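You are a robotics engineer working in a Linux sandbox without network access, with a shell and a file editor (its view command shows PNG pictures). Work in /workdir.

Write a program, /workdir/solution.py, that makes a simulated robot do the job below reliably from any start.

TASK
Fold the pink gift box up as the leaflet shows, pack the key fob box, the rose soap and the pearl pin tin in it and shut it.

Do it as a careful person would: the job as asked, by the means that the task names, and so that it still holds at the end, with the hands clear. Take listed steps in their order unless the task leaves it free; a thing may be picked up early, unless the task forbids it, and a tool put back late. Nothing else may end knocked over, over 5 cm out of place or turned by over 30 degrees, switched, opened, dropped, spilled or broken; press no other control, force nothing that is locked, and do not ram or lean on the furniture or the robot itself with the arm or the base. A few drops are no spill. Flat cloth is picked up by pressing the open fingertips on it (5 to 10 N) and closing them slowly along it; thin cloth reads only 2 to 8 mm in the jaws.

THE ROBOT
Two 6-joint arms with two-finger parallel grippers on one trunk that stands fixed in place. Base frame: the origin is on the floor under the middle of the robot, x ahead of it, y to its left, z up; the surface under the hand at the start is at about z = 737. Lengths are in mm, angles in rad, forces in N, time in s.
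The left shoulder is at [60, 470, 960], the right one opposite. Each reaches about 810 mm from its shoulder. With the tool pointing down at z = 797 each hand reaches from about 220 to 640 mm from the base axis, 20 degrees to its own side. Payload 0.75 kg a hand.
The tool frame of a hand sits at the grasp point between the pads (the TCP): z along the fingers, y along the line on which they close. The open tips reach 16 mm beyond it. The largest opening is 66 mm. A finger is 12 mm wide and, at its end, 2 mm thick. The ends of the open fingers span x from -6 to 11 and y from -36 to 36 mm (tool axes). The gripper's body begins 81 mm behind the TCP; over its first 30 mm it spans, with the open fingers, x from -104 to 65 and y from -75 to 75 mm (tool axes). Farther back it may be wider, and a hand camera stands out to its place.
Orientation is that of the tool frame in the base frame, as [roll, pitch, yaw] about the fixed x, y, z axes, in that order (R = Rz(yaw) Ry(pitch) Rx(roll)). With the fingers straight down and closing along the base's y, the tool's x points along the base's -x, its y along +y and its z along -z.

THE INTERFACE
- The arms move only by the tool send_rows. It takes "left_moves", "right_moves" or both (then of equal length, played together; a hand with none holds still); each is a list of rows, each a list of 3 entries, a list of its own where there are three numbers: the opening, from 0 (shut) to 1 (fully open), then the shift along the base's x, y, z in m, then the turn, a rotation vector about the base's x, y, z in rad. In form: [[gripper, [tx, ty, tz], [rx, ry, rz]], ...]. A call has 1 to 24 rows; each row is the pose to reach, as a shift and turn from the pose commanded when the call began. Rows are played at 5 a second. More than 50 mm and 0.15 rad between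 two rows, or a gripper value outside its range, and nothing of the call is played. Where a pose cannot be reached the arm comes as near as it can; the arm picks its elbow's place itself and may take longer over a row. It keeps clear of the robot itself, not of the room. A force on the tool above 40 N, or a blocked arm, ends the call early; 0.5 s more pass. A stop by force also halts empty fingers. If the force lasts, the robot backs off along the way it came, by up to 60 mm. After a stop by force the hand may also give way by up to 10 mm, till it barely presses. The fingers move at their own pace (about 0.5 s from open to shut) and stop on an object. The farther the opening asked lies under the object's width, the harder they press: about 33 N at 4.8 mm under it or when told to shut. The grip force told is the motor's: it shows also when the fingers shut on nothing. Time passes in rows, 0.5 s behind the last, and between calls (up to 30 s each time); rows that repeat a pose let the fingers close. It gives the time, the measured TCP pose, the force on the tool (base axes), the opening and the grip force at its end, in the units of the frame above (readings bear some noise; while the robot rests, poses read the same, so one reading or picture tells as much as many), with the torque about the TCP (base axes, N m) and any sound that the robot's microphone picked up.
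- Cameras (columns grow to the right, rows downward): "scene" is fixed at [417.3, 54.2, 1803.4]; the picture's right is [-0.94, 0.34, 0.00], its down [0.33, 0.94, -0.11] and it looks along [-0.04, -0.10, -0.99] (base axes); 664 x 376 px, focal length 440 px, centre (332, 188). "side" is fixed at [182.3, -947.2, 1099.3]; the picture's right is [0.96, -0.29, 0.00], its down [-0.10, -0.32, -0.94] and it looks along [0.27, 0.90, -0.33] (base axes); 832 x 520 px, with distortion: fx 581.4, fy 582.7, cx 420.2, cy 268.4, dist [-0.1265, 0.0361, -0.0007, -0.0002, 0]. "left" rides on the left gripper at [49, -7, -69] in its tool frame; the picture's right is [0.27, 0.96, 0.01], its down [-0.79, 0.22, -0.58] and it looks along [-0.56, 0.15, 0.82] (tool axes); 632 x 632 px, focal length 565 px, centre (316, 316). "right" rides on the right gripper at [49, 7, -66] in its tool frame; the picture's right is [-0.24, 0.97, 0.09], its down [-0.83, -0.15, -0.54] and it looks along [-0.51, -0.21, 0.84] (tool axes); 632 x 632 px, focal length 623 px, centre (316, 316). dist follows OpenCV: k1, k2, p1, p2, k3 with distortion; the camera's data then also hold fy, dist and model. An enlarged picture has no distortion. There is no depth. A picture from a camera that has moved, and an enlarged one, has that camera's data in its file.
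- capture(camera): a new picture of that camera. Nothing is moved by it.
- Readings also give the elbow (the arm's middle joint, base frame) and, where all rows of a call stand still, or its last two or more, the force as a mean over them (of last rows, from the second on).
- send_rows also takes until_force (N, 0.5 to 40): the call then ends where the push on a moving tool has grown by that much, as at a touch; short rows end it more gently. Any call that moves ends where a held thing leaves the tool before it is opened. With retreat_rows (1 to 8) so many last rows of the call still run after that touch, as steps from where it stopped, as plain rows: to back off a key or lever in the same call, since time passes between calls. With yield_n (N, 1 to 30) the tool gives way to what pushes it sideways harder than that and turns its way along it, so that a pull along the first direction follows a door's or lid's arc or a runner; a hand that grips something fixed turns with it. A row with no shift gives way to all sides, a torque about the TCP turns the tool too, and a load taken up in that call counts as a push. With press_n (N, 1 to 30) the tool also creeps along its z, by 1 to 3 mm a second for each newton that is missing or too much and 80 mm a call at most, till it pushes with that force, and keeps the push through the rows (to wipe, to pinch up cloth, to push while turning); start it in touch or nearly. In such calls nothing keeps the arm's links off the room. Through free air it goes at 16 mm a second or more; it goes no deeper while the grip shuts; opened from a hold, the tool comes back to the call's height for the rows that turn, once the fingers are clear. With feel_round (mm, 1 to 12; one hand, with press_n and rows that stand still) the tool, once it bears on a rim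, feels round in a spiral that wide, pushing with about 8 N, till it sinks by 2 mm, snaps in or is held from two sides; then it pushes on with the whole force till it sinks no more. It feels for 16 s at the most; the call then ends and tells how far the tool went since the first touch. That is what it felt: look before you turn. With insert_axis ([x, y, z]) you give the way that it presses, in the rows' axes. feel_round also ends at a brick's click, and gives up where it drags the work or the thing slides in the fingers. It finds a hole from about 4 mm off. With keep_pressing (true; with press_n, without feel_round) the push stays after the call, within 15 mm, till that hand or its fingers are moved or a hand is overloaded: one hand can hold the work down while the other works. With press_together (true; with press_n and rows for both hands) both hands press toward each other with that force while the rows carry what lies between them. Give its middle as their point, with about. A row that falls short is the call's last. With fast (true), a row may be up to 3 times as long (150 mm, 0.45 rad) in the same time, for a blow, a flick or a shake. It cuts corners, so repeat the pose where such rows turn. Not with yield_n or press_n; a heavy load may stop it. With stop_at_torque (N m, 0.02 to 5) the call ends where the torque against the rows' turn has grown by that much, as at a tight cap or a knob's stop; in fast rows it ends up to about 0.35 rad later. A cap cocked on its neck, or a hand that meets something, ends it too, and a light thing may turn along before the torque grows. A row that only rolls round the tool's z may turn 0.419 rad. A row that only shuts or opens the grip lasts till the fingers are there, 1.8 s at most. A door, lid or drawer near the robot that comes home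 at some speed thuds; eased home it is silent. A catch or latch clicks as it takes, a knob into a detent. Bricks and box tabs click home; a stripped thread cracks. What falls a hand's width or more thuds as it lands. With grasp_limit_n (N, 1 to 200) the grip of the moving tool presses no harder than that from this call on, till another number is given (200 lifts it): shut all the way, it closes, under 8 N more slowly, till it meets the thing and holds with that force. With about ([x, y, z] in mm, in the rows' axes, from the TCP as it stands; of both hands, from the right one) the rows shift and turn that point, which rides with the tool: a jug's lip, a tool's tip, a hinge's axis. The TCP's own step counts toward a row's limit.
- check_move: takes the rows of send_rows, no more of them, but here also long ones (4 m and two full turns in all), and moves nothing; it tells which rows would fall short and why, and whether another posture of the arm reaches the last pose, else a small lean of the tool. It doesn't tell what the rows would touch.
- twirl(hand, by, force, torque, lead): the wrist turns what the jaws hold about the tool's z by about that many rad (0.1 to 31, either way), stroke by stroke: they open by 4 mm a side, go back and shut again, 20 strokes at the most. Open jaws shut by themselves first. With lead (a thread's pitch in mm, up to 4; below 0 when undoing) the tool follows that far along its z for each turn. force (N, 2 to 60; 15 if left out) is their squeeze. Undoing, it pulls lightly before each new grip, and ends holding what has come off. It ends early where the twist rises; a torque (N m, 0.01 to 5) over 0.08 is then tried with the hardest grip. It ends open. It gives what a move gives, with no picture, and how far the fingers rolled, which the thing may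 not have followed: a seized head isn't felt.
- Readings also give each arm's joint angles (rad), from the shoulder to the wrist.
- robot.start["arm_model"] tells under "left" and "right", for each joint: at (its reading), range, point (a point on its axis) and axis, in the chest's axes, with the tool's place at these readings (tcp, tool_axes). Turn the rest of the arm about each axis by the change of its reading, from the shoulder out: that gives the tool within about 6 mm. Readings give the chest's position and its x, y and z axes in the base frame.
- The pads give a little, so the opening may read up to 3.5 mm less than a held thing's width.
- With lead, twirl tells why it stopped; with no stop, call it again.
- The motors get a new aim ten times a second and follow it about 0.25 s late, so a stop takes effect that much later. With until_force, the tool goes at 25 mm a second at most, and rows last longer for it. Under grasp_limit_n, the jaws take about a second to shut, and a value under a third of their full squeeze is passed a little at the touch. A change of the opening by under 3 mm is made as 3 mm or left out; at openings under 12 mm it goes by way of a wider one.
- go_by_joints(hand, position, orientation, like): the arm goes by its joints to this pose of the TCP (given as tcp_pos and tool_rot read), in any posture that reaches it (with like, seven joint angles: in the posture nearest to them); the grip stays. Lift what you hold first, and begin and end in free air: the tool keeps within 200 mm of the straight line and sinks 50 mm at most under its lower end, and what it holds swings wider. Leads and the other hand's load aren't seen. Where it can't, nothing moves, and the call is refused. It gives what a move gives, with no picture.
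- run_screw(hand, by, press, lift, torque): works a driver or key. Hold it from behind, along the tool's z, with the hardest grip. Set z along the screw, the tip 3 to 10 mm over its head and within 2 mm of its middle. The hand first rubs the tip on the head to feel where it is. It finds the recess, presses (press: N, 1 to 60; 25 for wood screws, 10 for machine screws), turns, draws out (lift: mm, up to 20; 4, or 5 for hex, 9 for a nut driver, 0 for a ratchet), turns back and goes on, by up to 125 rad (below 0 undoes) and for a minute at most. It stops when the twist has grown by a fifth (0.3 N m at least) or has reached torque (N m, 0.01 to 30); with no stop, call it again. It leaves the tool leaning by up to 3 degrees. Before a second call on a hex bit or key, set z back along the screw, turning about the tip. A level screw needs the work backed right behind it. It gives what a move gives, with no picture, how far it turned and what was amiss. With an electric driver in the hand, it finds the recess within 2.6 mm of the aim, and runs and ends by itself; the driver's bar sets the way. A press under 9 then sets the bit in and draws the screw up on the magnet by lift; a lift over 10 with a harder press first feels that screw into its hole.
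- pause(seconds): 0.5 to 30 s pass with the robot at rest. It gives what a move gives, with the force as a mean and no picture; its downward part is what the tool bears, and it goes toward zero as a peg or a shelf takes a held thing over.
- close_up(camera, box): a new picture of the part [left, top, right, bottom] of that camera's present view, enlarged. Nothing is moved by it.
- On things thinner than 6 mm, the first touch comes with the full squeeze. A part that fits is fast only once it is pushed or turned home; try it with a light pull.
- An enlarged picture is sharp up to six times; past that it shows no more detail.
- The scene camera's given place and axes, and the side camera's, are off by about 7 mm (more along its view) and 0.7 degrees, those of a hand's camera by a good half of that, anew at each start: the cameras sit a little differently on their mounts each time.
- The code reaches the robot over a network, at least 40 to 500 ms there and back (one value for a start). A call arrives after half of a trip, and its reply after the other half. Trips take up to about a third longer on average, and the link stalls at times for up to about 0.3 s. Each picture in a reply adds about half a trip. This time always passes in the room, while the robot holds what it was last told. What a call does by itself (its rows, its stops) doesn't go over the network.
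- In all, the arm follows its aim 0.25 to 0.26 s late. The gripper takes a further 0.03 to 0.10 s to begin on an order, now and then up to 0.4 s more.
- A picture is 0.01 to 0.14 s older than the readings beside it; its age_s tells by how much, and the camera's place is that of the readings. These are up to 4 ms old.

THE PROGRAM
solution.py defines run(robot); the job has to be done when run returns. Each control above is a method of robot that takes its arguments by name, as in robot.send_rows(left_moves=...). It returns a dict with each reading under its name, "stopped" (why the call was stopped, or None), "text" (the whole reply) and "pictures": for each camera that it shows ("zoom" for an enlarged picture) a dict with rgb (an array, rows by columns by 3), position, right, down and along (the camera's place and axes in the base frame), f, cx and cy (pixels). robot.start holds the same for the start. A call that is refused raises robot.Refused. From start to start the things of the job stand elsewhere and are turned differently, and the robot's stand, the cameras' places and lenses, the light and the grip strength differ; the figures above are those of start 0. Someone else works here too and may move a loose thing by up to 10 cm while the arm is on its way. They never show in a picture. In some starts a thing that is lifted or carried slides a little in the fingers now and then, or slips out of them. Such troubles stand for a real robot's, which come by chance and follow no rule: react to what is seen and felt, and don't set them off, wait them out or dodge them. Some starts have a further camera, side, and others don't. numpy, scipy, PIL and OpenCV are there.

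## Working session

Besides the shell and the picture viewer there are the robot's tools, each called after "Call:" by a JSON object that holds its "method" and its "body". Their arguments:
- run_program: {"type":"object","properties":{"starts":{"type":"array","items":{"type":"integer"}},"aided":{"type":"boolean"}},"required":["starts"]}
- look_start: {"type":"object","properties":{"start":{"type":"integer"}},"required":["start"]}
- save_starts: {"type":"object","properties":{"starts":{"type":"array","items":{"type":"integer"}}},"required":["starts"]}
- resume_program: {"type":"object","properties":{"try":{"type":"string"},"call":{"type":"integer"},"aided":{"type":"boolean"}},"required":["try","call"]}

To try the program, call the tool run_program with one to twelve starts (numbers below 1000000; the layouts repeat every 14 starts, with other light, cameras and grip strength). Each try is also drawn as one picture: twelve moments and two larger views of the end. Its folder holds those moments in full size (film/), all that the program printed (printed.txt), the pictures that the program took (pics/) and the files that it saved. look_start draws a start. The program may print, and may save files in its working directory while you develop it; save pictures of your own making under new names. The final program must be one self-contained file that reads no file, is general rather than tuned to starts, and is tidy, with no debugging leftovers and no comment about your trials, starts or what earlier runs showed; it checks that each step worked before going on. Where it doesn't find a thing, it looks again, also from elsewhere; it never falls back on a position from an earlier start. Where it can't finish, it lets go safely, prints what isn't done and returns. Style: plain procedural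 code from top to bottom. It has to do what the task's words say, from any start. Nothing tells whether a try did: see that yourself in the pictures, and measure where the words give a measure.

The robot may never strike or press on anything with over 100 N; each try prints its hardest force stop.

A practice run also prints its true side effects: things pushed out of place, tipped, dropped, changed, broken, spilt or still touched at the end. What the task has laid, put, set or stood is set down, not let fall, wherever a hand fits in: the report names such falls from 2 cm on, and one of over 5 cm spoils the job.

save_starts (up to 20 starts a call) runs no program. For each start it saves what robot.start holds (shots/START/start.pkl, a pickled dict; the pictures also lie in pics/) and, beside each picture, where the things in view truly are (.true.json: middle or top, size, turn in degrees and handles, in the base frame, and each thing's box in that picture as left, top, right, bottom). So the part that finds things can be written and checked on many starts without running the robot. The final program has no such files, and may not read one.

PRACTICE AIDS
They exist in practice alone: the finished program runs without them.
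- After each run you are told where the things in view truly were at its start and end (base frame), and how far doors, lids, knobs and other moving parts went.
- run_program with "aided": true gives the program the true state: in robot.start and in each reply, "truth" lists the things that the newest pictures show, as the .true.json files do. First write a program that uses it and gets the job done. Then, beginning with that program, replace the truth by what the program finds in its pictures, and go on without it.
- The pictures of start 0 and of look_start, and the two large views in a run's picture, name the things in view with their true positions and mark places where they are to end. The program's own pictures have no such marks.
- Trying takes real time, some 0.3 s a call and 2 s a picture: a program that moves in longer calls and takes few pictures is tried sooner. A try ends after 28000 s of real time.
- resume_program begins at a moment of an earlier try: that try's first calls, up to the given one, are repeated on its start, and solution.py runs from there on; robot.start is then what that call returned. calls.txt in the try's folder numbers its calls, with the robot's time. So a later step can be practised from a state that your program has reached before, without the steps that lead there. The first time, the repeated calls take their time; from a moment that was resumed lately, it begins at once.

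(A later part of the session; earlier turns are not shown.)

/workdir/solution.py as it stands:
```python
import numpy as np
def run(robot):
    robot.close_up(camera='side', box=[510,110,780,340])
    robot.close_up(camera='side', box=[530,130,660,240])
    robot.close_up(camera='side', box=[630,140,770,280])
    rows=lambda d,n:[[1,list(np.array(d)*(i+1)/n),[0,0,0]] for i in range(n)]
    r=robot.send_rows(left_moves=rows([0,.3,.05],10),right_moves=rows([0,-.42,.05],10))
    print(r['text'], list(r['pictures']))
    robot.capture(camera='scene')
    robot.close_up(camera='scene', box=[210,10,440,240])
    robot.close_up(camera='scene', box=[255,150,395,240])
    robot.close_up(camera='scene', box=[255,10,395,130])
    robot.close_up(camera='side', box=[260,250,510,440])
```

Call:
{"method": "run_program", "body": {"starts": [0], "aided": true}}

```text
start 0: the program ran to its end; ended at 7 s after 9 calls; force stops 0; side effects: none; picture: runs/002_start0/film.png
truly, at the start (base frame, mm): pink gift box middle [371.0, -136.0, 738.0], turned 165.0 degrees; key fob box middle [333.0, 129.0, 747.0], turned -150.0 degrees; pink gift box inside top [371.0, -138.0, 740.0], turned 165.0 degrees; rose soap middle [409.0, 252.0, 747.0], turned 127.0 degrees; pearl pin tin middle [434.0, 153.0, 746.0], turned -42.0 degrees; pink gift box back wall middle [343.0, -241.0, 738.0], turned to -0.0 degrees (shut 90.0, open 0.0); pink gift box left side middle [480.0, -166.0, 738.0], turned to -0.0 degrees (shut 90.0, open 0.0); pink gift box left back ear middle [452.0, -269.0, 738.0], turned to 0.0 degrees (shut 90.0, open 0.0); pink gift box right side middle [262.0, -106.0, 738.0], turned to -0.0 degrees (shut 90.0, open 0.0); pink gift box front wall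 middle [399.0, -32.0, 738.0], turned to -0.0 degrees (shut 90.0, open 0.0); pink gift box right back ear middle [234.0, -210.0, 738.0], turned to 0.0 degrees (shut 90.0, open 0.0); pink gift box left front ear middle [508.0, -62.0, 738.0], turned to -0.0 degrees (shut 90.0, open 0.0); pink gift box wall top middle [407.0, -3.0, 738.0], turned to -0.0 degrees (shut 90.0, open 0.0); pink gift box lid middle [316.0, -340.0, 738.0], turned to 0.0 degrees (shut 90.0, open 0.0); pink gift box inner wall middle [415.0, 26.0, 738.0], turned to -0.0 degrees (shut 90.0, open 0.0); pink gift box right front ear middle [290.0, -3.0, 738.0], turned to -0.0 degrees (shut 90.0, open 0.0)
truly, at the end (base frame, mm): pink gift box middle [371.0, -136.0, 738.0], turned 165.0 degrees; key fob box middle [333.0, 129.0, 747.0], turned -150.0 degrees; pink gift box inside top [371.0, -138.0, 740.0], turned 165.0 degrees; rose soap middle [409.0, 252.0, 747.0], turned 127.0 degrees; pearl pin tin middle [434.0, 153.0, 746.0], turned -42.0 degrees; grey plug middle [363.0, -670.0, 743.0], turned -1.0 degrees; pink gift box lid flap middle [290.0, -435.0, 738.0], turned to 0.0 degrees (shut 90.0, open 0.0); pink gift box left lid wing middle [414.0, -370.0, 738.0], turned to 0.0 degrees (shut 90.0, open 0.0); pink gift box lid middle [316.0, -340.0, 738.0], turned to 0.0 degrees (shut 90.0, open 0.0); pink gift box right lid wing middle [216.0, -316.0, 738.0], turned to 0.0 degrees (shut 90.0, open 0.0); pink gift box left back ear middle [452.0, -269.0, 738.0], turned to 0.0 degrees (shut 90.0, open 0.0); pink gift box back wall middle [343.0, -241.0, 738.0], turned to -0.0 degrees (shut 90.0, open 0.0)
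truly, parts that move: pink gift box back wall turns from 90 (shut) to 0 (open) degrees: -0 at the start, -0 to -0 on the way, -0 at the end; pink gift box left side turns from 90 (shut) to 0 (open) degrees: -0 at the start, -0 to -0 on the way, -0 at the end; pink gift box left back ear turns from 90 (shut) to 0 (open) degrees: 0 at the start, 0 to 0 on the way, 0 at the end; pink gift box right side turns from 90 (shut) to 0 (open) degrees: -0 at the start, -0 to -0 on the way, -0 at the end; pink gift box front wall turns from 90 (shut) to 0 (open) degrees: -0 at the start, -0 to -0 on the way, -0 at the end; pink gift box right back ear turns from 90 (shut) to 0 (open) degrees: 0 at the start, 0 to 0 on the way, 0 at the end; pink gift box left front ear turns from 90 (shut) to 0 (open) degrees: -0 at the start, -0 to -0 on the way, -0 at the end; pink gift box wall top turns from 90 (shut) to 0 (open) degrees: -0 at the start, -0 to -0 on the way, -0 at the end
time: 4.2
left_tcp_pos: [376.4, 477.5, 1040.6]
left_tool_rot: [-3.136, -0.026, 3.14]
left_contact_force: [1.5, -0.2, -1.9]
left_torque: [-0.07, -0.16, 0.05]
left_gripper_width: 66.0
left_grasp_force: 0.1
left_joint angles: [-0.026, -0.12, 0.0, 1.775, 0.003, 1.515, -0.028]
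left_elbow: [83.1, 470.9, 1265.0]
right_tcp_pos: [378.9, -587.6, 1022.4]
right_tool_rot: [3.138, -0.014, -3.14]
right_contact_force: [-3.2, 0.8, -3.0]
right_torque: [-0.08, -0.12, 0.03]
right_gripper_width: 66.0
right_grasp_force: 0.0
right_joint angles: [-0.353, -0.045, 0.0, 1.751, -0.003, 1.452, -0.354]
right_elbow: [103.0, -486.0, 1261.8]
left joints allow a turn about the tool's z of: [2.967, -2.967]
right joints allow a turn about the tool's z of: [3.316, -2.618]
chest position: [0.2, -0.0, 959.9]
chest axes: [[1.0, 0.0, 0.0], [0.0, 1.0, 0.0], [0.0, 0.0, 1.0]] []
```

```bash
cd /workdir; ls -R runs | head -60; cat runs/002_start0/calls.txt
```

```text
runs:
002_start0

runs/002_start0:
calls.txt
film
film.png
pics
printed.txt
solution.py

runs/002_start0/film:
00_0s.png
01_0s.png
02_0s.png
03_5s.png
04_5s.png
05_5s.png
06_5s.png
07_5s.png
08_5s.png
09_7s.png
10_7s.png
11_7s.png

runs/002_start0/pics:
000_left.json
000_left.png
000_right.json
000_right.png
000_scene.json
000_scene.png
000_side.json
000_side.png
001_zoom.json
001_zoom.png
002_zoom.json
002_zoom.png
003_zoom.json
003_zoom.png
005_scene.json
005_scene.png
006_zoom.json
006_zoom.png
007_zoom.json
007_zoom.png
008_zoom.json
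008_zoom.png
009_zoom.json
009_zoom.png
1 0.2 s close_up
2 0.7 s close_up
3 1.1 s close_up
4 4.2 s send_rows
5 4.6 s capture
6 5.0 s close_up
7 5.5 s close_up
8 5.9 s close_up
9 6.4 s close_up
```

View /workdir/runs/002_start0/film.png

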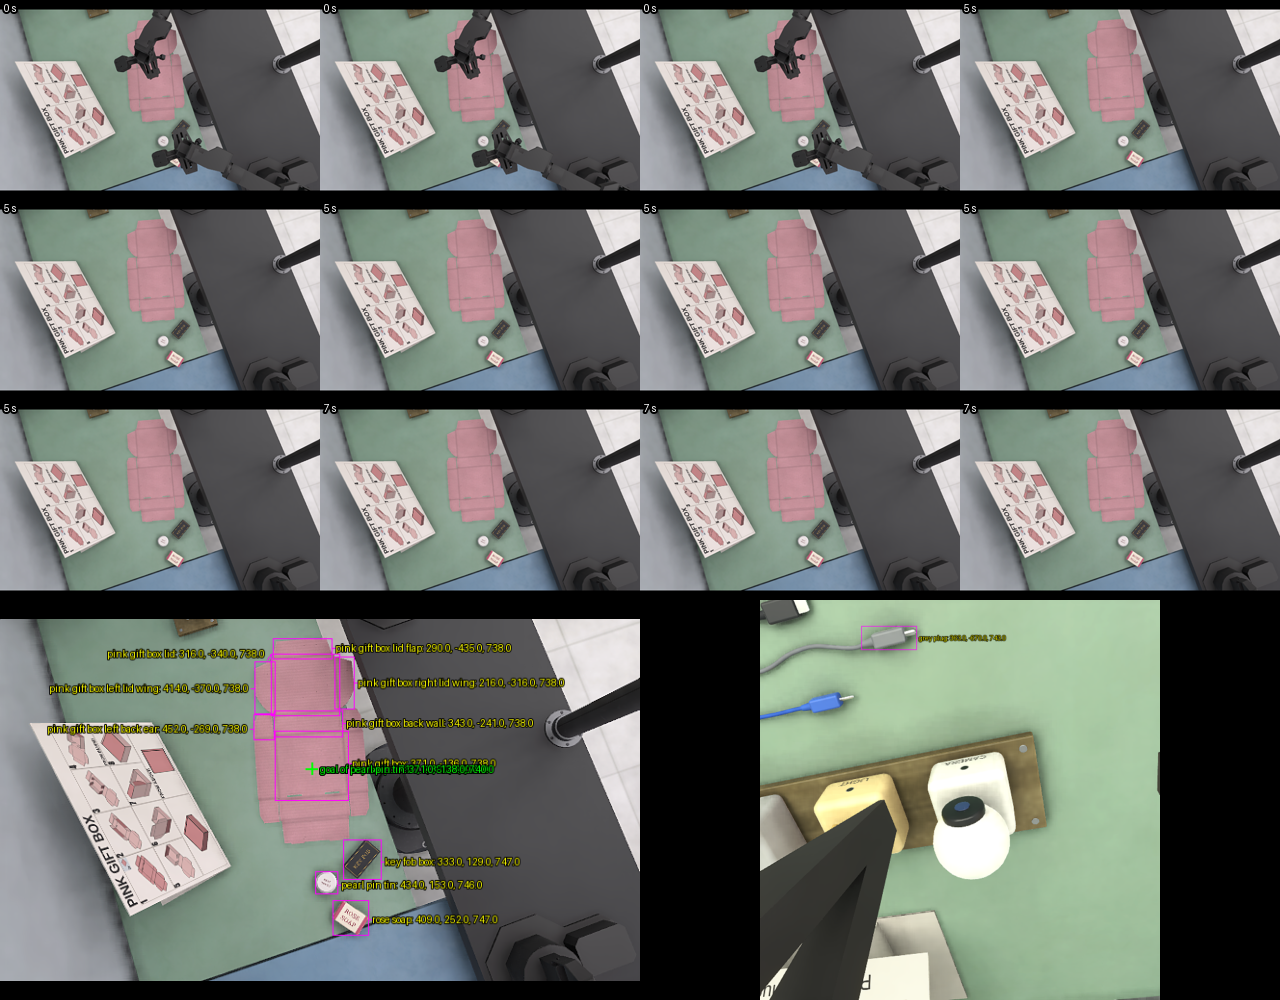

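View /workdir/runs/002_start0/pics/001_zoom.png

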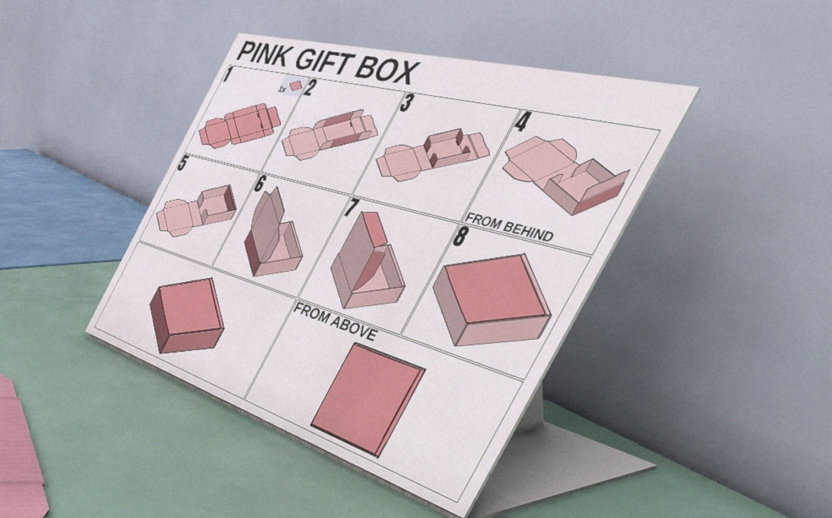

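View /workdir/runs/002_start0/pics/002_zoom.png

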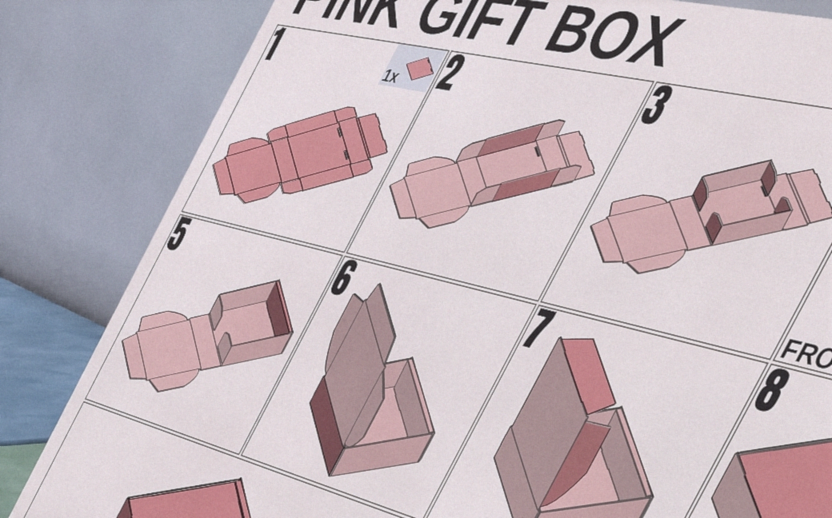

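View /workdir/runs/002_start0/pics/003_zoom.png

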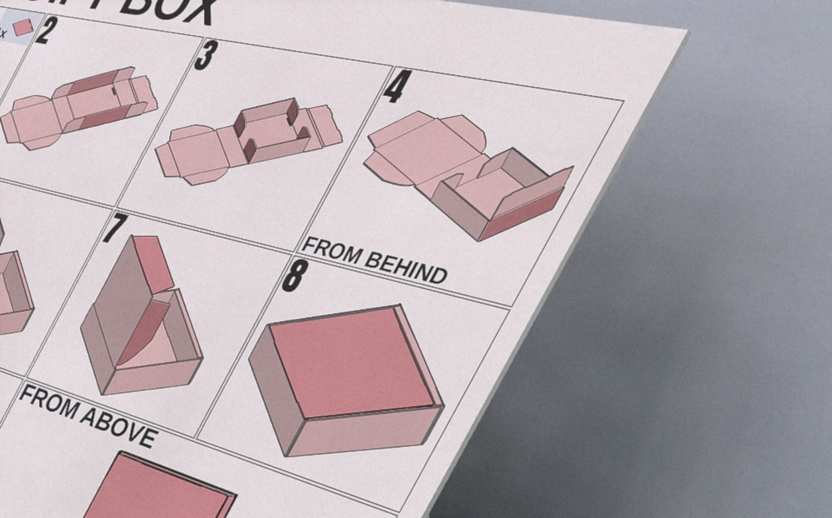

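View /workdir/runs/002_start0/pics/006_zoom.png

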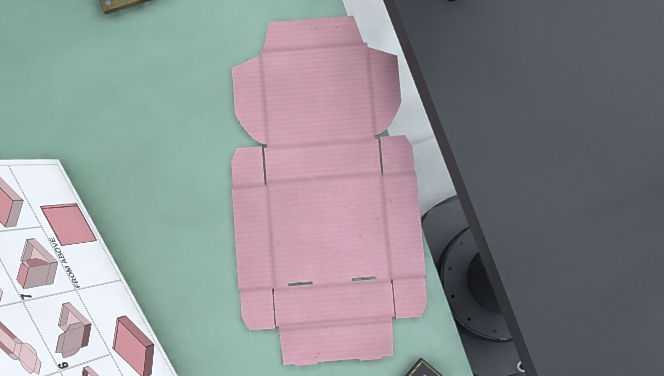

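View /workdir/runs/002_start0/pics/009_zoom.png

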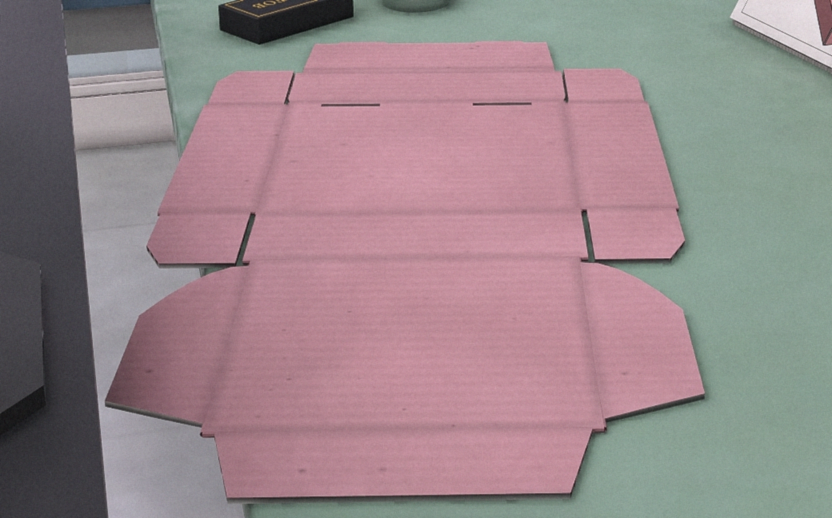

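```bash
cd /workdir; cat > geo.py <<'E'
import json,glob,numpy as np,collections
acc=collections.defaultdict(list)
for i in range(14):
    th={}
    for f in glob.glob(f'shots/{i}/pics/*.true.json'):
        for t in json.load(open(f))['things']: th[t['name']]=t
    b=th['pink gift box'];c=np.array(b['centre'])
    d=np.array(th['pink gift box lid']['centre'])-np.array(th['pink gift box inner wall']['centre']) if 'pink gift box lid' in th and 'pink gift box inner wall' in th else None
    a=np.radians(b['yaw']) if d is None else np.arctan2(d[1],d[0])-np.pi/2
    R=np.array([[np.cos(a),np.sin(a),0],[-np.sin(a),np.cos(a),0],[0,0,1]])
    for n,t in th.items():
        if 'pivot' in t:
            acc[n].append(np.r_[R@(t['pivot']-c),R@(t['centre']-c),R@(t.get('handles',[c])[0]-c),t['now']])
        if 'leaflet' in n: print(t)
for n,v in acc.items(): print(n[14:].ljust(16),len(v),np.round(np.mean(v,0),1),np.round(np.std(v,0).max(),1))
E
python3 geo.py; pip list 2>/dev/null | head -50; which gcc g++ cc; cat runs/002_start0/pics/007_zoom.json
```

```text
{'name': 'box leaflet', 'centre': [521.0, -542.0, 868.0], 'size': [420.0, 193.0, 265.0], 'yaw': -131.0, 'tilt': 0, 'foot_top_z': [735.0, 1001.0]}
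back wall        14 [-2.000e-01  8.170e+01  0.000e+00  1.000e-01  1.083e+02  0.000e+00
  0.000e+00  0.000e+00  0.000e+00  0.000e+00] 0.5
left side        14 [-8.650e+01  1.000e-01  0.000e+00 -1.132e+02  2.000e-01  0.000e+00
  0.000e+00  0.000e+00  0.000e+00  0.000e+00] 0.6
left back ear    11 [-113.8   78.4    0.  -113.   107.6    0.  -102.6  130.4    0.     0. ] 0.6
right side       13 [ 8.650e+01 -0.000e+00  0.000e+00  1.129e+02  1.000e-01  0.000e+00
  0.000e+00  0.000e+00  0.000e+00  0.000e+00] 0.6
front wall       14 [  -0.2  -81.6    0.    -0.2 -108.1    0.     0.     0.     0.     0. ] 0.8
right back ear   14 [113.7  78.2   0.  113.  107.4   0.  108.8 130.2   0.    0. ] 0.7
left front ear   12 [-113.8  -78.1    0.  -113.1 -107.4    0.  -102.5 -130.1    0.     0. ] 0.8
wall top         13 [  -0.3 -134.4    0.    -0.4 -138.2    0.     0.     0.     0.     0. ] 0.7
lid              12 [-2.000e-01  1.346e+02  0.000e+00 -1.000e-01  2.114e+02  0.000e+00
  0.000e+00  0.000e+00  0.000e+00  0.000e+00] 0.6
inner wall       11 [  -0.5 -141.2    0.    -0.3 -167.6    0.    -0.3 -185.8    0.     0. ] 0.7
right front ear  13 [ 113.7  -78.3    0.   112.6 -107.6    0.   108.5 -130.2    0.     0. ] 0.6
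right lid wing   9 [ 82.1 211.2   0.  102.6 214.6   0.  119.3 227.    0.    0. ] 1.1
left lid wing    2 [ -82.2  211.3    0.  -103.1  214.5    0.  -119.3  226.9    0.     0. ] 0.9
lid flap         1 [ -2.1 287.2   0.   -2.7 309.3   0.   -2.1 324.8   0.    0. ] 0.0
{"position": [417.3, 54.2, 1803.4], "right": [-0.9416, 0.3367, 0.0], "down": [0.3348, 0.9362, -0.1073], "along": [-0.0361, -0.101, -0.9942], "f": 1836.4, "cx": 361.2, "cy": 158.8, "age_s": 0.041}which: no gcc in (/usr/local/sbin:/usr/local/bin:/usr/sbin:/usr/bin:/sbin:/bin)
which: no g++ in (/usr/local/sbin:/usr/local/bin:/usr/sbin:/usr/bin:/sbin:/bin)
which: no cc in (/usr/local/sbin:/usr/local/bin:/usr/sbin:/usr/bin:/sbin:/bin)
```

View /workdir/runs/002_start0/pics/007_zoom.png

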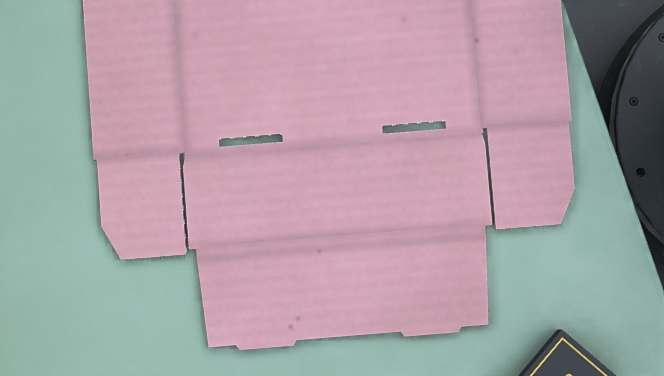

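```bash
cd /workdir; cat > util.py <<'E'
import json,cv2,numpy as np,pickle,glob
np.set_printoptions(suppress=True,precision=2,linewidth=180)
def loadpic(p):
    d=json.load(open(p[:-4]+'.json'))
    d={k:(np.array(v) if isinstance(v,list) else v) for k,v in d.items()}
    d['rgb']=cv2.imread(p)[:,:,::-1].copy()
    return d
def proj(p,X):
    d=np.asarray(X,float)-p['position']
    z=d@p['along']
    return np.stack([p['cx']+p['f']*(d@p['right'])/z,p['cy']+p['f']*(d@p['down'])/z],-1)
E
python3 - <<'E'
from util import *
a=np.radians(165);R=np.array([[np.cos(a),-np.sin(a),0],[np.sin(a),np.cos(a),0],[0,0,1]])
out=[]
for f,(y0,y1) in (('007',(-220,-10)),('008',(60,360))):
    p=loadpic(f'runs/002_start0/pics/{f}_zoom.png')
    s=3
    xs,ys=np.meshgrid(np.arange(-170,170,1/s),np.arange(y0,y1,1/s))
    P=np.stack([xs,ys,0*xs],-1)@R.T+[371,-136,740]
    uv=proj(p,P).astype(np.float32)
    im=cv2.remap(p['rgb'][:,:,::-1],uv[...,0],uv[...,1],cv2.INTER_CUBIC)
    out.append(im)
    m=(cv2.cvtColor(cv2.GaussianBlur(im,(0,0),1),cv2.COLOR_BGR2LAB)[...,1]>134).astype(np.uint8)
    cs,_=cv2.findContours(m,cv2.RETR_LIST,cv2.CHAIN_APPROX_NONE)
    for c in cs:
        if len(c)>150: print((cv2.approxPolyDP(c,2,True)[:,0]/s+[-170,y0]).round(1).tolist())
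cv2.imwrite('v/a.png',np.vstack(out))
E
```

```text
[[27.3, -66.7], [29.7, -67.7], [63.0, -67.7], [64.3, -66.3], [64.3, -64.0], [63.3, -62.7], [28.7, -62.7], [27.3, -63.7]]
[[-68.3, -66.0], [-66.0, -67.7], [-32.3, -67.3], [-31.3, -66.7], [-31.3, -63.3], [-67.3, -62.7]]
[[87.0, -100.0], [88.0, -95.7], [88.3, -71.7], [87.3, -69.3], [85.3, -72.0], [86.7, -78.0]]
[[-139.7, -108.0], [-139.7, -70.0], [-141.7, -67.3], [-141.7, -10.3], [138.0, -10.3], [137.7, -68.7], [135.7, -70.7], [135.3, -109.3], [126.3, -127.3], [125.0, -128.3], [89.3, -128.3], [88.0, -127.0], [87.3, -121.3], [86.3, -125.3], [82.0, -126.7], [79.0, -181.3], [78.0, -182.7], [64.3, -182.7], [60.0, -185.7], [31.0, -185.7], [27.3, -182.7], [-25.0, -182.3], [-31.7, -182.7], [-35.0, -185.7], [-65.0, -185.3], [-67.7, -182.7], [-82.3, -182.3], [-85.7, -127.0], [-90.0, -125.0], [-90.7, -116.0], [-91.7, -116.0], [-92.7, -128.0], [-129.0, -128.0], [-130.3, -127.0]]
[[138.0, 60.0], [51.7, 60.0], [-141.7, 76.7], [-141.7, 88.3], [-139.7, 91.7], [-139.7, 130.3], [-130.7, 148.3], [-129.0, 149.7], [-93.7, 149.7], [-92.3, 148.7], [-92.0, 91.3], [-90.7, 90.3], [-89.0, 92.3], [-88.7, 146.3], [-84.7, 148.7], [-84.7, 151.0], [-86.0, 153.0], [-93.7, 155.0], [-100.0, 159.0], [-109.7, 168.7], [-120.7, 185.3], [-129.0, 202.0], [-129.3, 275.7], [-128.3, 277.0], [-85.3, 294.3], [-84.7, 300.3], [-80.7, 301.3], [-78.7, 303.3], [-69.3, 340.0], [-67.0, 346.0], [63.3, 346.3], [67.0, 336.7], [75.3, 303.3], [77.3, 301.3], [81.3, 300.7], [82.3, 294.0], [125.0, 275.7], [125.3, 202.0], [115.0, 181.3], [107.7, 170.3], [98.0, 160.0], [89.0, 154.3], [82.0, 152.7], [81.3, 148.3], [84.7, 146.3], [85.3, 142.7], [85.0, 93.3], [87.3, 90.0], [88.3, 91.0], [88.7, 148.7], [90.0, 149.7], [126.7, 149.0], [136.3, 129.0], [136.0, 91.7], [138.0, 89.0], [138.3,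 85.7]]
```

View /workdir/v/a.png

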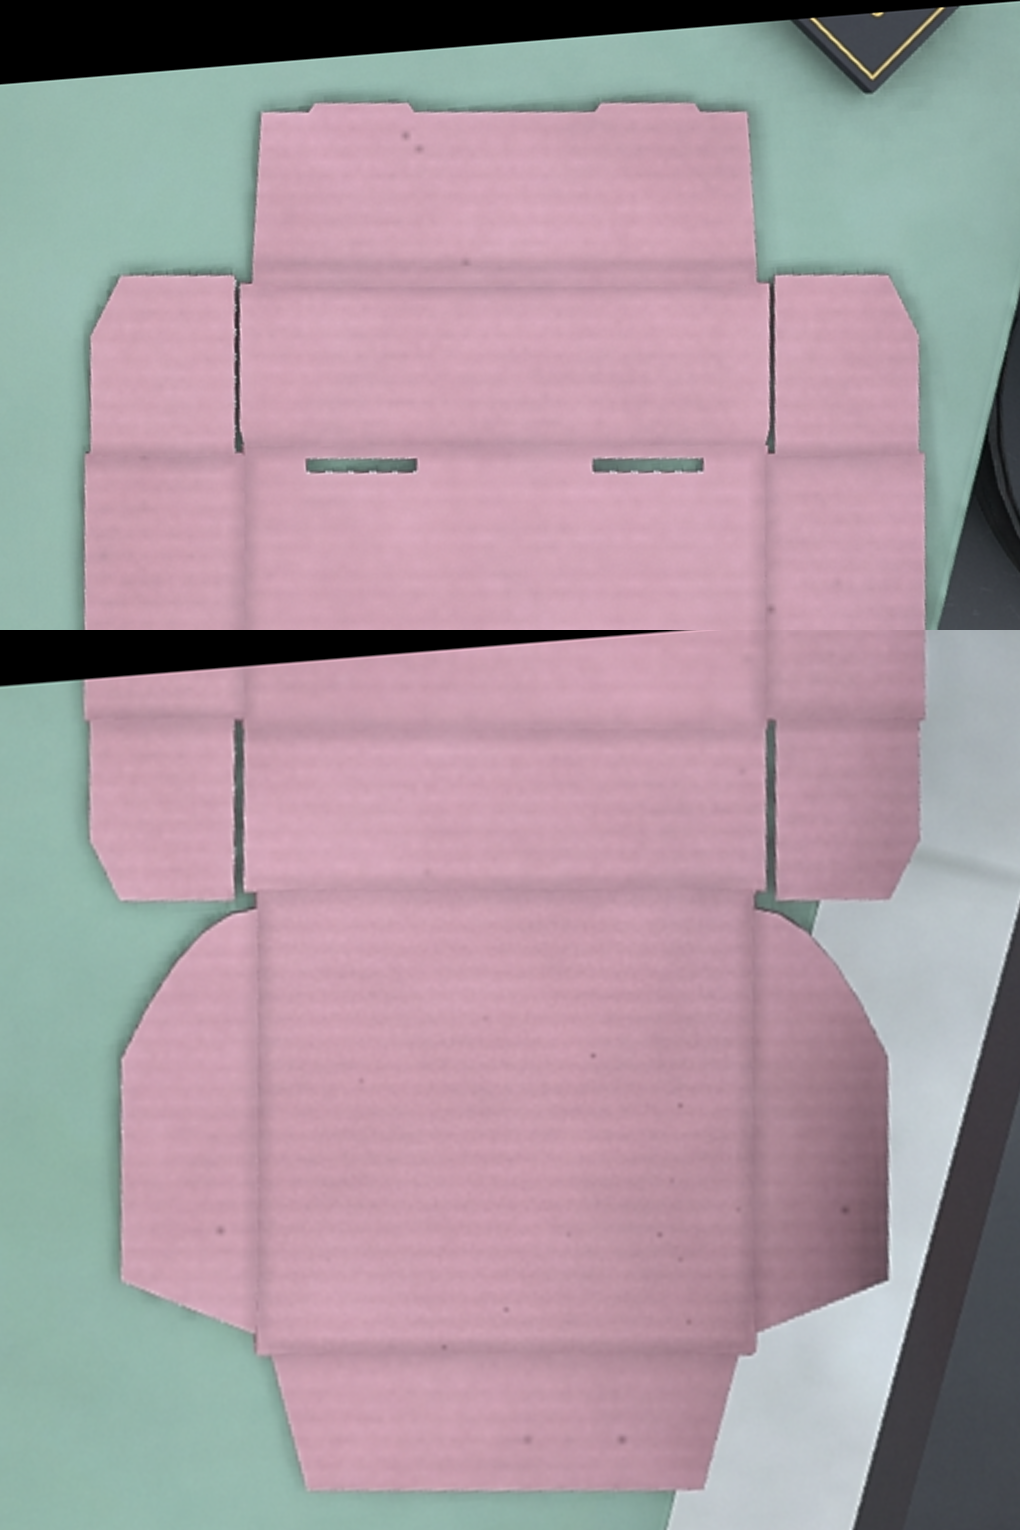

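```bash
cd /workdir; mkdir -p src exp; cat > src/lib0.py <<'E'
import pickle
import cv2
import numpy as np
from scipy.spatial.transform import Rotation as Rot
np.set_printoptions(suppress=True, precision=1, linewidth=170)
HANDS = ('left', 'right')
S = {}
DOWN = np.diag([-1.0, 1.0, -1.0])
LOG = []

def rot(v): return Rot.from_rotvec(v).as_matrix()
def rvec(R): return Rot.from_matrix(R).as_rotvec()
def rz(d): return rot([0, 0, np.radians(d)])
def ry(d): return rot([0, np.radians(d), 0])
def rx(d): return rot([np.radians(d), 0, 0])

def note(r):
    if 'left_tcp_pos' in r:
        S['r'] = r
    if r.get('truth'):
        t = r['truth']
        t = t['things'] if isinstance(t, dict) else t
        for x in t: S['truth'][x['name'].replace('pink gift box ', '')] = x
    return r

def meas(h):
    r = S['r']
    return np.array(r[h + '_tcp_pos'], float), Rot.from_euler('xyz', r[h + '_tool_rot']).as_matrix()

def force(h): return np.array(S['r'][h + '_contact_force'])

def begin(robot):
    S['robot'] = robot; S['truth'] = {}
    note(robot.start)
    S['cmd'] = {h: meas(h) for h in HANDS}
    S['grip'] = {h: 1.0 if S['r'][h + '_gripper_width'] > 60 else 0.0 for h in HANDS}

def play(paths, **kw):
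    n = max(len(p) for p in paths.values())
    for i in range(0, n, 24):
        args = {}
        for h, path in paths.items():
            path = (list(path) + [path[-1]] * n)[i:min(n, i + 24)]
            p0, R0 = S['cmd'][h]
            args[h + '_moves'] = [[float(g), ((p - p0) / 1000).tolist(), rvec(R @ R0.T).tolist()] for p, R, g in path]
            S['cmd'][h] = path[-1][:2]; S['grip'][h] = path[-1][2]
        r = note(S['robot'].send_rows(**args, **kw))
        if r['stopped']:
            print('STOP', r['stopped'])
            for h in paths: S['cmd'][h] = meas(h)
            return r
    return r

def go(step=35, turn=0.12, **goals):
    n = 1; full = {}
    for h, g in goals.items():
        p0, R0 = S['cmd'][h]
        g = list(g) + [None] * 3
        p = p0 if g[0] is None else np.array(g[0], float); R = R0 if g[1] is None else g[1]
        full[h] = (p0, R0, p, rvec(R @ R0.T), S['grip'][h] if g[2] is None else g[2])
        n = max(n, int(np.ceil(np.linalg.norm(p - p0) / step)), int(np.ceil(np.linalg.norm(full[h][3]) / turn)))
    return play({h: [(p0 + (p - p0) * (i + 1) / n, rot(w * (i + 1) / n) @ R0, g) for i in range(n)] for h, (p0, R0, p, w, g) in full.items()})

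def show(h, tag=''):
    p, R = meas(h); c, Rc = S['cmd'][h]
    print(tag, h, 'p', p, 'err', p - c, 'rerr', np.degrees(rvec(R @ Rc.T)), 'F', force(h), 'w', S['r'][h + '_gripper_width'], 'q', np.degrees(S['r'][h + '_joint angles']).round(0))

def snap(cam, box=None):
    r = note(S['robot'].capture(camera=cam) if box is None else S['robot'].close_up(camera=cam, box=[int(b) for b in box]))
    return list(r['pictures'].values())[0]

def proj(p, X):
    d = np.asarray(X, float) - p['position']
    z = d @ p['along']
    return np.stack([p['cx'] + p['f'] * (d @ p['right']) / z, p['cy'] + p['f'] * (d @ p['down']) / z], -1)
E
cat > exp/e1.py <<'E'
def run(robot):
    begin(robot)
    print(type(robot.start['truth']), str(robot.start['truth'])[:600])
    b = S['truth']['pink gift box']
    c = np.array(b['centre']); B = rz(b['yaw'])
    park = {'left': [330, 480, 1000], 'right': [330, -560, 1000]}
    r = go(left=(park['left'], DOWN), right=(park['right'], DOWN))
    print(list(r.keys()), str(r.get('truth'))[:200])
    data = []
    sc = snap('scene'); data.append(('scene', dict(S['r']), sc))
    for y in (-110, 60, 240):
        u, v = proj(sc, c + B @ [0, y, 0]); w = 190 * sc['f'] / np.linalg.norm(sc['position'] - c)
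        z = snap('scene', [u - w, max(0, v - w * .6), u + w, min(376, v + w * .6)]); data.append(('zoom', dict(S['r']), z))
    for h in HANDS:
        sg = 1 if h == 'left' else -1
        cam = robot.start['pictures'][h]
        R0 = Rot.from_euler('xyz', robot.start[h + '_tool_rot']).as_matrix()
        al = R0.T @ cam['along']
        for k, (x, y, yaw, tx, ty, d) in enumerate([(-60, -100, 0, 0, 10, 220), (-60, -100, 0, 0, 10, 220), (-90, -110, 0, 0, 0, 100), (-90, -110, -45, 0, 0, 100), (-90, -110, -90, 0, 0, 100), (-90, 120, -90, 0, 0, 110), (-90, 120, -90, 0, 25, 110),
                                                   (90, 120, -90, 0, -15, 130), (90, -110, -90, -25, 0, 130), (90, -110, -130, 0, 0, 130), (-90, -110, -45, 20, 0, 130), (-90, 120, 40, 0, 0, 120), (-90, 120, 0, -25, 0, 120)]):
            R = rx(sg * tx) @ ry(ty) @ rz(sg * yaw) @ DOWN
            p = c + B @ [x, y, 0] - R @ al * d
            p[2] = max(p[2], 800)
            go(**{h: (p, R, 0.0 if k == 1 else 1.0)})
            note(robot.pause(seconds=0.6))
            z = snap(h); show(h, k)
            data.append((h, dict(S['r']), z))
        go(**{h: (S['cmd'][h][0] + [0, 0, 100], DOWN)})
        go(**{h: (park[h], DOWN)})
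    for d in data: d[1].pop('pictures', None)
    pickle.dump((robot.start['arm_model'], b, data), open('cal.pkl', 'wb'))
E
cat src/lib0.py exp/e1.py > solution.py
```

```text
(no output)
```

Call:
{"method": "run_program", "body": {"starts": [4], "aided": true}}

```text
start 4: the program ran to its end; ended at 121 s after 87 calls; force stops 0; side effects: none; picture: runs/003_start4/film.png
truly, at the start (base frame, mm): pink gift box middle [395.0, -13.0, 735.0], turned -179.0 degrees; key fob box middle [404.0, 385.0, 743.0], turned 174.0 degrees; pink gift box inside top [395.0, -15.0, 737.0], turned -179.0 degrees; rose soap middle [523.0, 276.0, 743.0], turned -164.0 degrees; pearl pin tin middle [251.0, 241.0, 743.0], turned 58.0 degrees; pink gift box right side middle [282.0, -16.0, 735.0], turned to -0.0 degrees (shut 90.0, open 0.0); pink gift box front wall middle [393.0, 95.0, 735.0], turned to -0.0 degrees (shut 90.0, open 0.0); pink gift box right front ear middle [280.0, 92.0, 735.0], turned to -0.0 degrees (shut 90.0, open 0.0); pink gift box wall top middle [392.0, 125.0, 735.0], turned to -0.0 degrees (shut 90.0, open 0.0); pink gift box back wall middle [397.0, -121.0, 735.0], turned to -0.0 degrees (shut 90.0, open 0.0); pink gift box inner wall middle [391.0, 154.0, 735.0], turned to -0.0 degrees (shut 90.0, open 0.0); pink gift box right back ear middle [284.0, -123.0, 735.0], turned to 0.0 degrees (shut 90.0, open 0.0); pink gift box left side middle [508.0, -11.0, 735.0], turned to -0.0 degrees (shut 90.0, open 0.0); pink gift box left front ear middle [506.0, 97.0, 735.0], turned to -0.0 degrees (shut 90.0, open 0.0); pink gift box left back ear middle [510.0, -118.0, 735.0], turned to 0.0 degrees (shut 90.0, open 0.0); pink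 gift box lid middle [399.0, -224.0, 735.0], turned to 0.0 degrees (shut 90.0, open 0.0)
truly, at the end (base frame, mm): pink gift box middle [395.0, -13.0, 735.0], turned -179.0 degrees; key fob box middle [404.0, 385.0, 743.0], turned 174.0 degrees; pink gift box inside top [395.0, -15.0, 737.0], turned -179.0 degrees; rose soap middle [523.0, 276.0, 743.0], turned -164.0 degrees; pearl pin tin middle [251.0, 241.0, 743.0], turned 58.0 degrees; grey plug middle [339.0, -504.0, 740.0], turned 1.0 degrees; folded pink t-shirt middle [-99.0, 966.0, 764.0], turned -178.0 degrees
truly, parts that move: pink gift box right side turns from 90 (shut) to 0 (open) degrees: -0 at the start, -0 to -0 on the way, -0 at the end; pink gift box front wall turns from 90 (shut) to 0 (open) degrees: -0 at the start, -0 to -0 on the way, -0 at the end; pink gift box right front ear turns from 90 (shut) to 0 (open) degrees: -0 at the start, -0 to -0 on the way, -0 at the end; pink gift box wall top turns from 90 (shut) to 0 (open) degrees: -0 at the start, -0 to -0 on the way, -0 at the end; pink gift box back wall turns from 90 (shut) to 0 (open) degrees: -0 at the start, -0 to -0 on the way, -0 at the end; pink gift box inner wall turns from 90 (shut) to 0 (open) degrees: -0 at the start, -0 to -0 on the way, -0 at the end; pink gift box right back ear turns from 90 (shut) to 0 (open) degrees: 0 at the start, 0 to 0 on the way, 0 at the end; pink gift box left side turns from 90 (shut) to 0 (open) degrees: -0 at the start, -0 to -0 on the way, -0 at the end
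54. -173.    9.  132.]
9 left p [290.9 246.9 817.6] err [-43.9  80.9 -21.9] rerr [-20.4 -14.   20.3] F [-1.5  0.5 -2.4] w 65.8 q [  44.    4.    0.  144. -175.   -7.  110.]
10 left p [292.5 247.4 817.9] err [-123.   149.1  -28.2] rerr [-23.4 -14.2 -67. ] F [-1.3  0.9 -3. ] w 65.8 q [  43.    4.    0.  144. -175.   -7.  110.]
11 left p [294.8 245.1 819.6] err [-152.1  435.6  -11.8] rerr [  16.4  -29.5 -144.3] F [-1.5  1.8  0.3] w 65.8 q [  43.    4.    0.  144. -176.   -7.  112.]
12 left p [296.7 243.  821. ] err [-121.7  351.3   -9.6] rerr [ 20.7 -53.1 -98.1] F [ 1.7 -1.8  0.5] w 65.8 q [  43.    4.    0.  144. -164.   -6.   99.]
0 right p [360.9   2.7 950.4] err [  -6.9 -118.    15.3] rerr [ 0.4 -2.2 -0.1] F [-4.4 -6.3 -0.9] w 66.0 q [ 55.  56.   0.  20.   7. 108.  57.]
1 right p [360.3   2.7 939.5] err [  -7.5 -118.     4.4] rerr [-0.7 -1.4 -0.2] F [4.8 5.8 0.1] w 0.0 q [ 55.  58.   0.  18.   7. 109.  57.]
2 right p [420.6  -4.7 836.1] err [  -8.4 -118.1   18.3] rerr [ 0.5 -1.6  0.1] F [-1.3 -0.9  1.7] w 65.8 q [52. 58.  0. 39. -1. 82. 52.]
3 right p [422.2 -50.6 817.8] err [ -12.2 -121.5   -0. ] rerr [ 0.4  0.8 -0.2] F [ 7.3  8.5 -2.8] w 65.8 q [49. 50.  0. 57.  1. 73.  4.]
4 right p [458.5 -75.4 832.9] err [  -9.7 -119.9   15.1] rerr [ 1.7  1.8 -0. ] F [-6.7 -5.8  0. ] w 65.8 q [ 44.  51.   0.  53.   3.  76. -47.]
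5 right p [ 459.3 -310.3  836.2] err [ -11.4 -119.5   10.1] rerr [ 1.6  3.1 -0.1] F [ 6.   3.  -2.3] w 65.8 q [ 21.  27.   0.  97.   3.  59. -71.]
6 right p [ 500.5 -309.9  841.6] err [ -10.3 -119.1   17.1] rerr [ 1.6  2.  -1. ] F [-8.5 -2.   0.7] w 65.8 q [ 16.  49.   0.  58.   9.  98. -74.]
7 right p [ 252.8 -324.   854.2] err [  -7.8 -119.2   20.2] rerr [2.  1.9 0.5] F [ 3.1  2.9 -2.4] w 65.8 q [ 43. -12.   0. 148. -14.  33. -36.]
8 right p [ 274.8 -136.3  823. ] err [  -9.  -122.6   20.1] rerr [1.7 1.6 0.4] F [-2.3 -2.8  2.5] w 65.8 q [ 48.  16.   0. 125.  45.  27. -80.]
9 right p [325.4 -91.9 860.6] err [  -8.1 -121.1   17.9] rerr [ 0.4  3.1 -0.4] F [-3.3 -5.2 -0.7] w 65.8 q [ 54.  29.   0.  87.   3.  65. -77.]
10 right p [399.8 -27.3 862.7] err [ -20.  -128.8   14.2] rerr [ 4.4  2.  11.3] F [-1.1 -2.3  0.9] w 65.8 q [ 56.  69.   0.  13. -10. 110.  -3.]
11 right p [ 426.9 -206.2  841.4] err [ -22.  -130.1    7. ] rerr [-3.5 -3.1 11.3] F [ 5.4  4.4 -2.6] w 65.8 q [38. 28.  0. 94. -5. 58. 69.]
12 right p [ 401.1 -285.5  843.9] err [ -21.2 -128.2   11.3] rerr [ 1.  -8.   7.7] F [ 5.   1.7 -2.4] w 65.8 q [ 16.  14.   0. 121.  39.  40. -23.]
```

```bash
cd /workdir; head -14 runs/003_start4/printed.txt | cut -c1-900; ls runs/003_start4
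```

```text
<class 'list'> [{'name': 'pink gift box', 'centre': [395.0, -13.0, 735.0], 'size': [173.0, 163.0, 3.0], 'yaw': -179.0, 'tilt': 0, 'foot_top_z': [734.0, 737.0]}, {'name': 'key fob box', 'centre': [404.0, 385.0, 743.0], 'size': [84.0, 44.0, 19.0], 'yaw': 174.0, 'tilt': 0, 'foot_top_z': [734.0, 753.0]}, {'name': 'pink gift box inside', 'top': [395.0, -15.0, 737.0], 'size': [146.0, 126.0], 'yaw': -179.0}, {'name': 'rose soap', 'centre': [523.0, 276.0, 743.0], 'size': [70.0, 46.0, 20.0], 'yaw': -164.0, 'tilt': 0, 'foot_top_z': [734.0, 753.0]}, {'name': 'pearl pin tin', 'centre': [251.0, 241.0, 743.0], 'size': [52
['stopped', 'text', 'time', 'left_tcp_pos', 'left_tool_rot', 'left_contact_force', 'left_torque', 'left_gripper_width', 'left_grasp_force', 'left_joint angles', 'left_elbow', 'right_tcp_pos', 'right_tool_rot', 'right_contact_force', 'right_torque', 'right_gripper_width', 'right_grasp_force', 'right_joint angles', 'right_elbow', "left joints allow a turn about the tool's z of", "right joints allow a turn about the tool's z of", 'chest position', 'chest axes', 'truth', 'pictures'] [{'name': 'pink gift box', 'centre': [395.0, -13.0, 735.0], 'size': [173.0, 163.0, 3.0], 'yaw': -179.0, 'tilt': 0, 'foot_top_z': [734.0, 737.0]}, {'name': 'key fob box', 'centre': [404.0, 385.0, 743.0
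0 left p [359.   54.1 929.3] err [-0.9  1.7 -1.7] rerr [ 0.3 -0.5 -0.3] F [-6.2  7.3 -1.5] w 66.0 q [52. 39.  0. 57.  7. 91. 51.]
1 left p [358.7  53.9 929.3] err [-1.2  1.5 -1.7] rerr [ 0.3 -0.4 -0.1] F [-4.3  6.2 -0.9] w 0.0 q [52. 39.  0. 57.  7. 91. 51.]
2 left p [424.7  82.9 817.4] err [-1.1  0.5  2. ] rerr [-0.1 -0.2  0.2] F [ 1.  -0.2  2.7] w 65.8 q [47. 45.  0. 67.  0. 68. 47.]
3 left p [428.1 130.9 802.8] err [ -3.    3.3 -12.6] rerr [ 0.8  1.3 -0. ] F [ 6.6 -6.1 -3.3] w 65.8 q [43. 41.  0. 77.  0. 63. -3.]
4 left p [463.5 157.5 814.8] err [-3.4  1.7 -0.6] rerr [-0.3  1.1  0.1] F [-2.5  1.9  0.1] w 65.8 q [ 37.  41.   0.  75.   1.  65. -53.]
5 left p [464.6  26.3 817. ] err [-4.7 94.7 -6.4] rerr [-0.2  1.  -0.3] F [-3.8  3.8  0.9] w 65.8 q [ 47.  71.   0.  16.   1.  94. -43.]
6 left p [464.7  26.5 816.6] err [-43.6  94.9  -6. ] rerr [ -0.2 -23.8  -0.1] F [-4.3  4.1  0.9] w 65.8 q [ 47.  71.   0.  16.   1.  94. -43.]
7 left p [258.4  37.8 821. ] err [-1.3 97.9 -9.5] rerr [  0.3 -19.2   0.1] F [ 4.5 -5.4 -1.6] w 65.2 q [ 79.  33.   0.  97. -44.  52.  18.]
8 left p [266.1 262.8 800.4] err [-15.9  55.8   0.4] rerr [  3.4 -19.6   7.7] F [ 2.2 -3.  -3.6] w 65.8 q [  46.    5.    0.  154. -173.    9.  132.]
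9 left p [290.9 246.9 817.6] err [-43.9  80.9 -21.9] rerr [-20.4 -14.   20.3] F [-1.5  0.5 -2.4] w 65.8 q [  44.    4.    0.  144. -175.   -7.  110.]
10 left p [292.5 247.4 817.9] err [-123.   149.1  -28.2] rerr [-23.4 -14.2 -67. ] F [-1.3  0.9 -3. ] w 65.8 q [  43.    4.    0.  144. -175.   -7.  110.]
11 left p [294.8 245.1 819.6] err [-152.1  435.6  -11.8] rerr [  16.4  -29.5 -144.3] F [-1.5  1.8  0.3] w 65.8 q [  43.    4.    0.  144. -176.   -7.  112.]
cal.pkl
calls.txt
film
film.png
pics
printed.txt
solution.py
```

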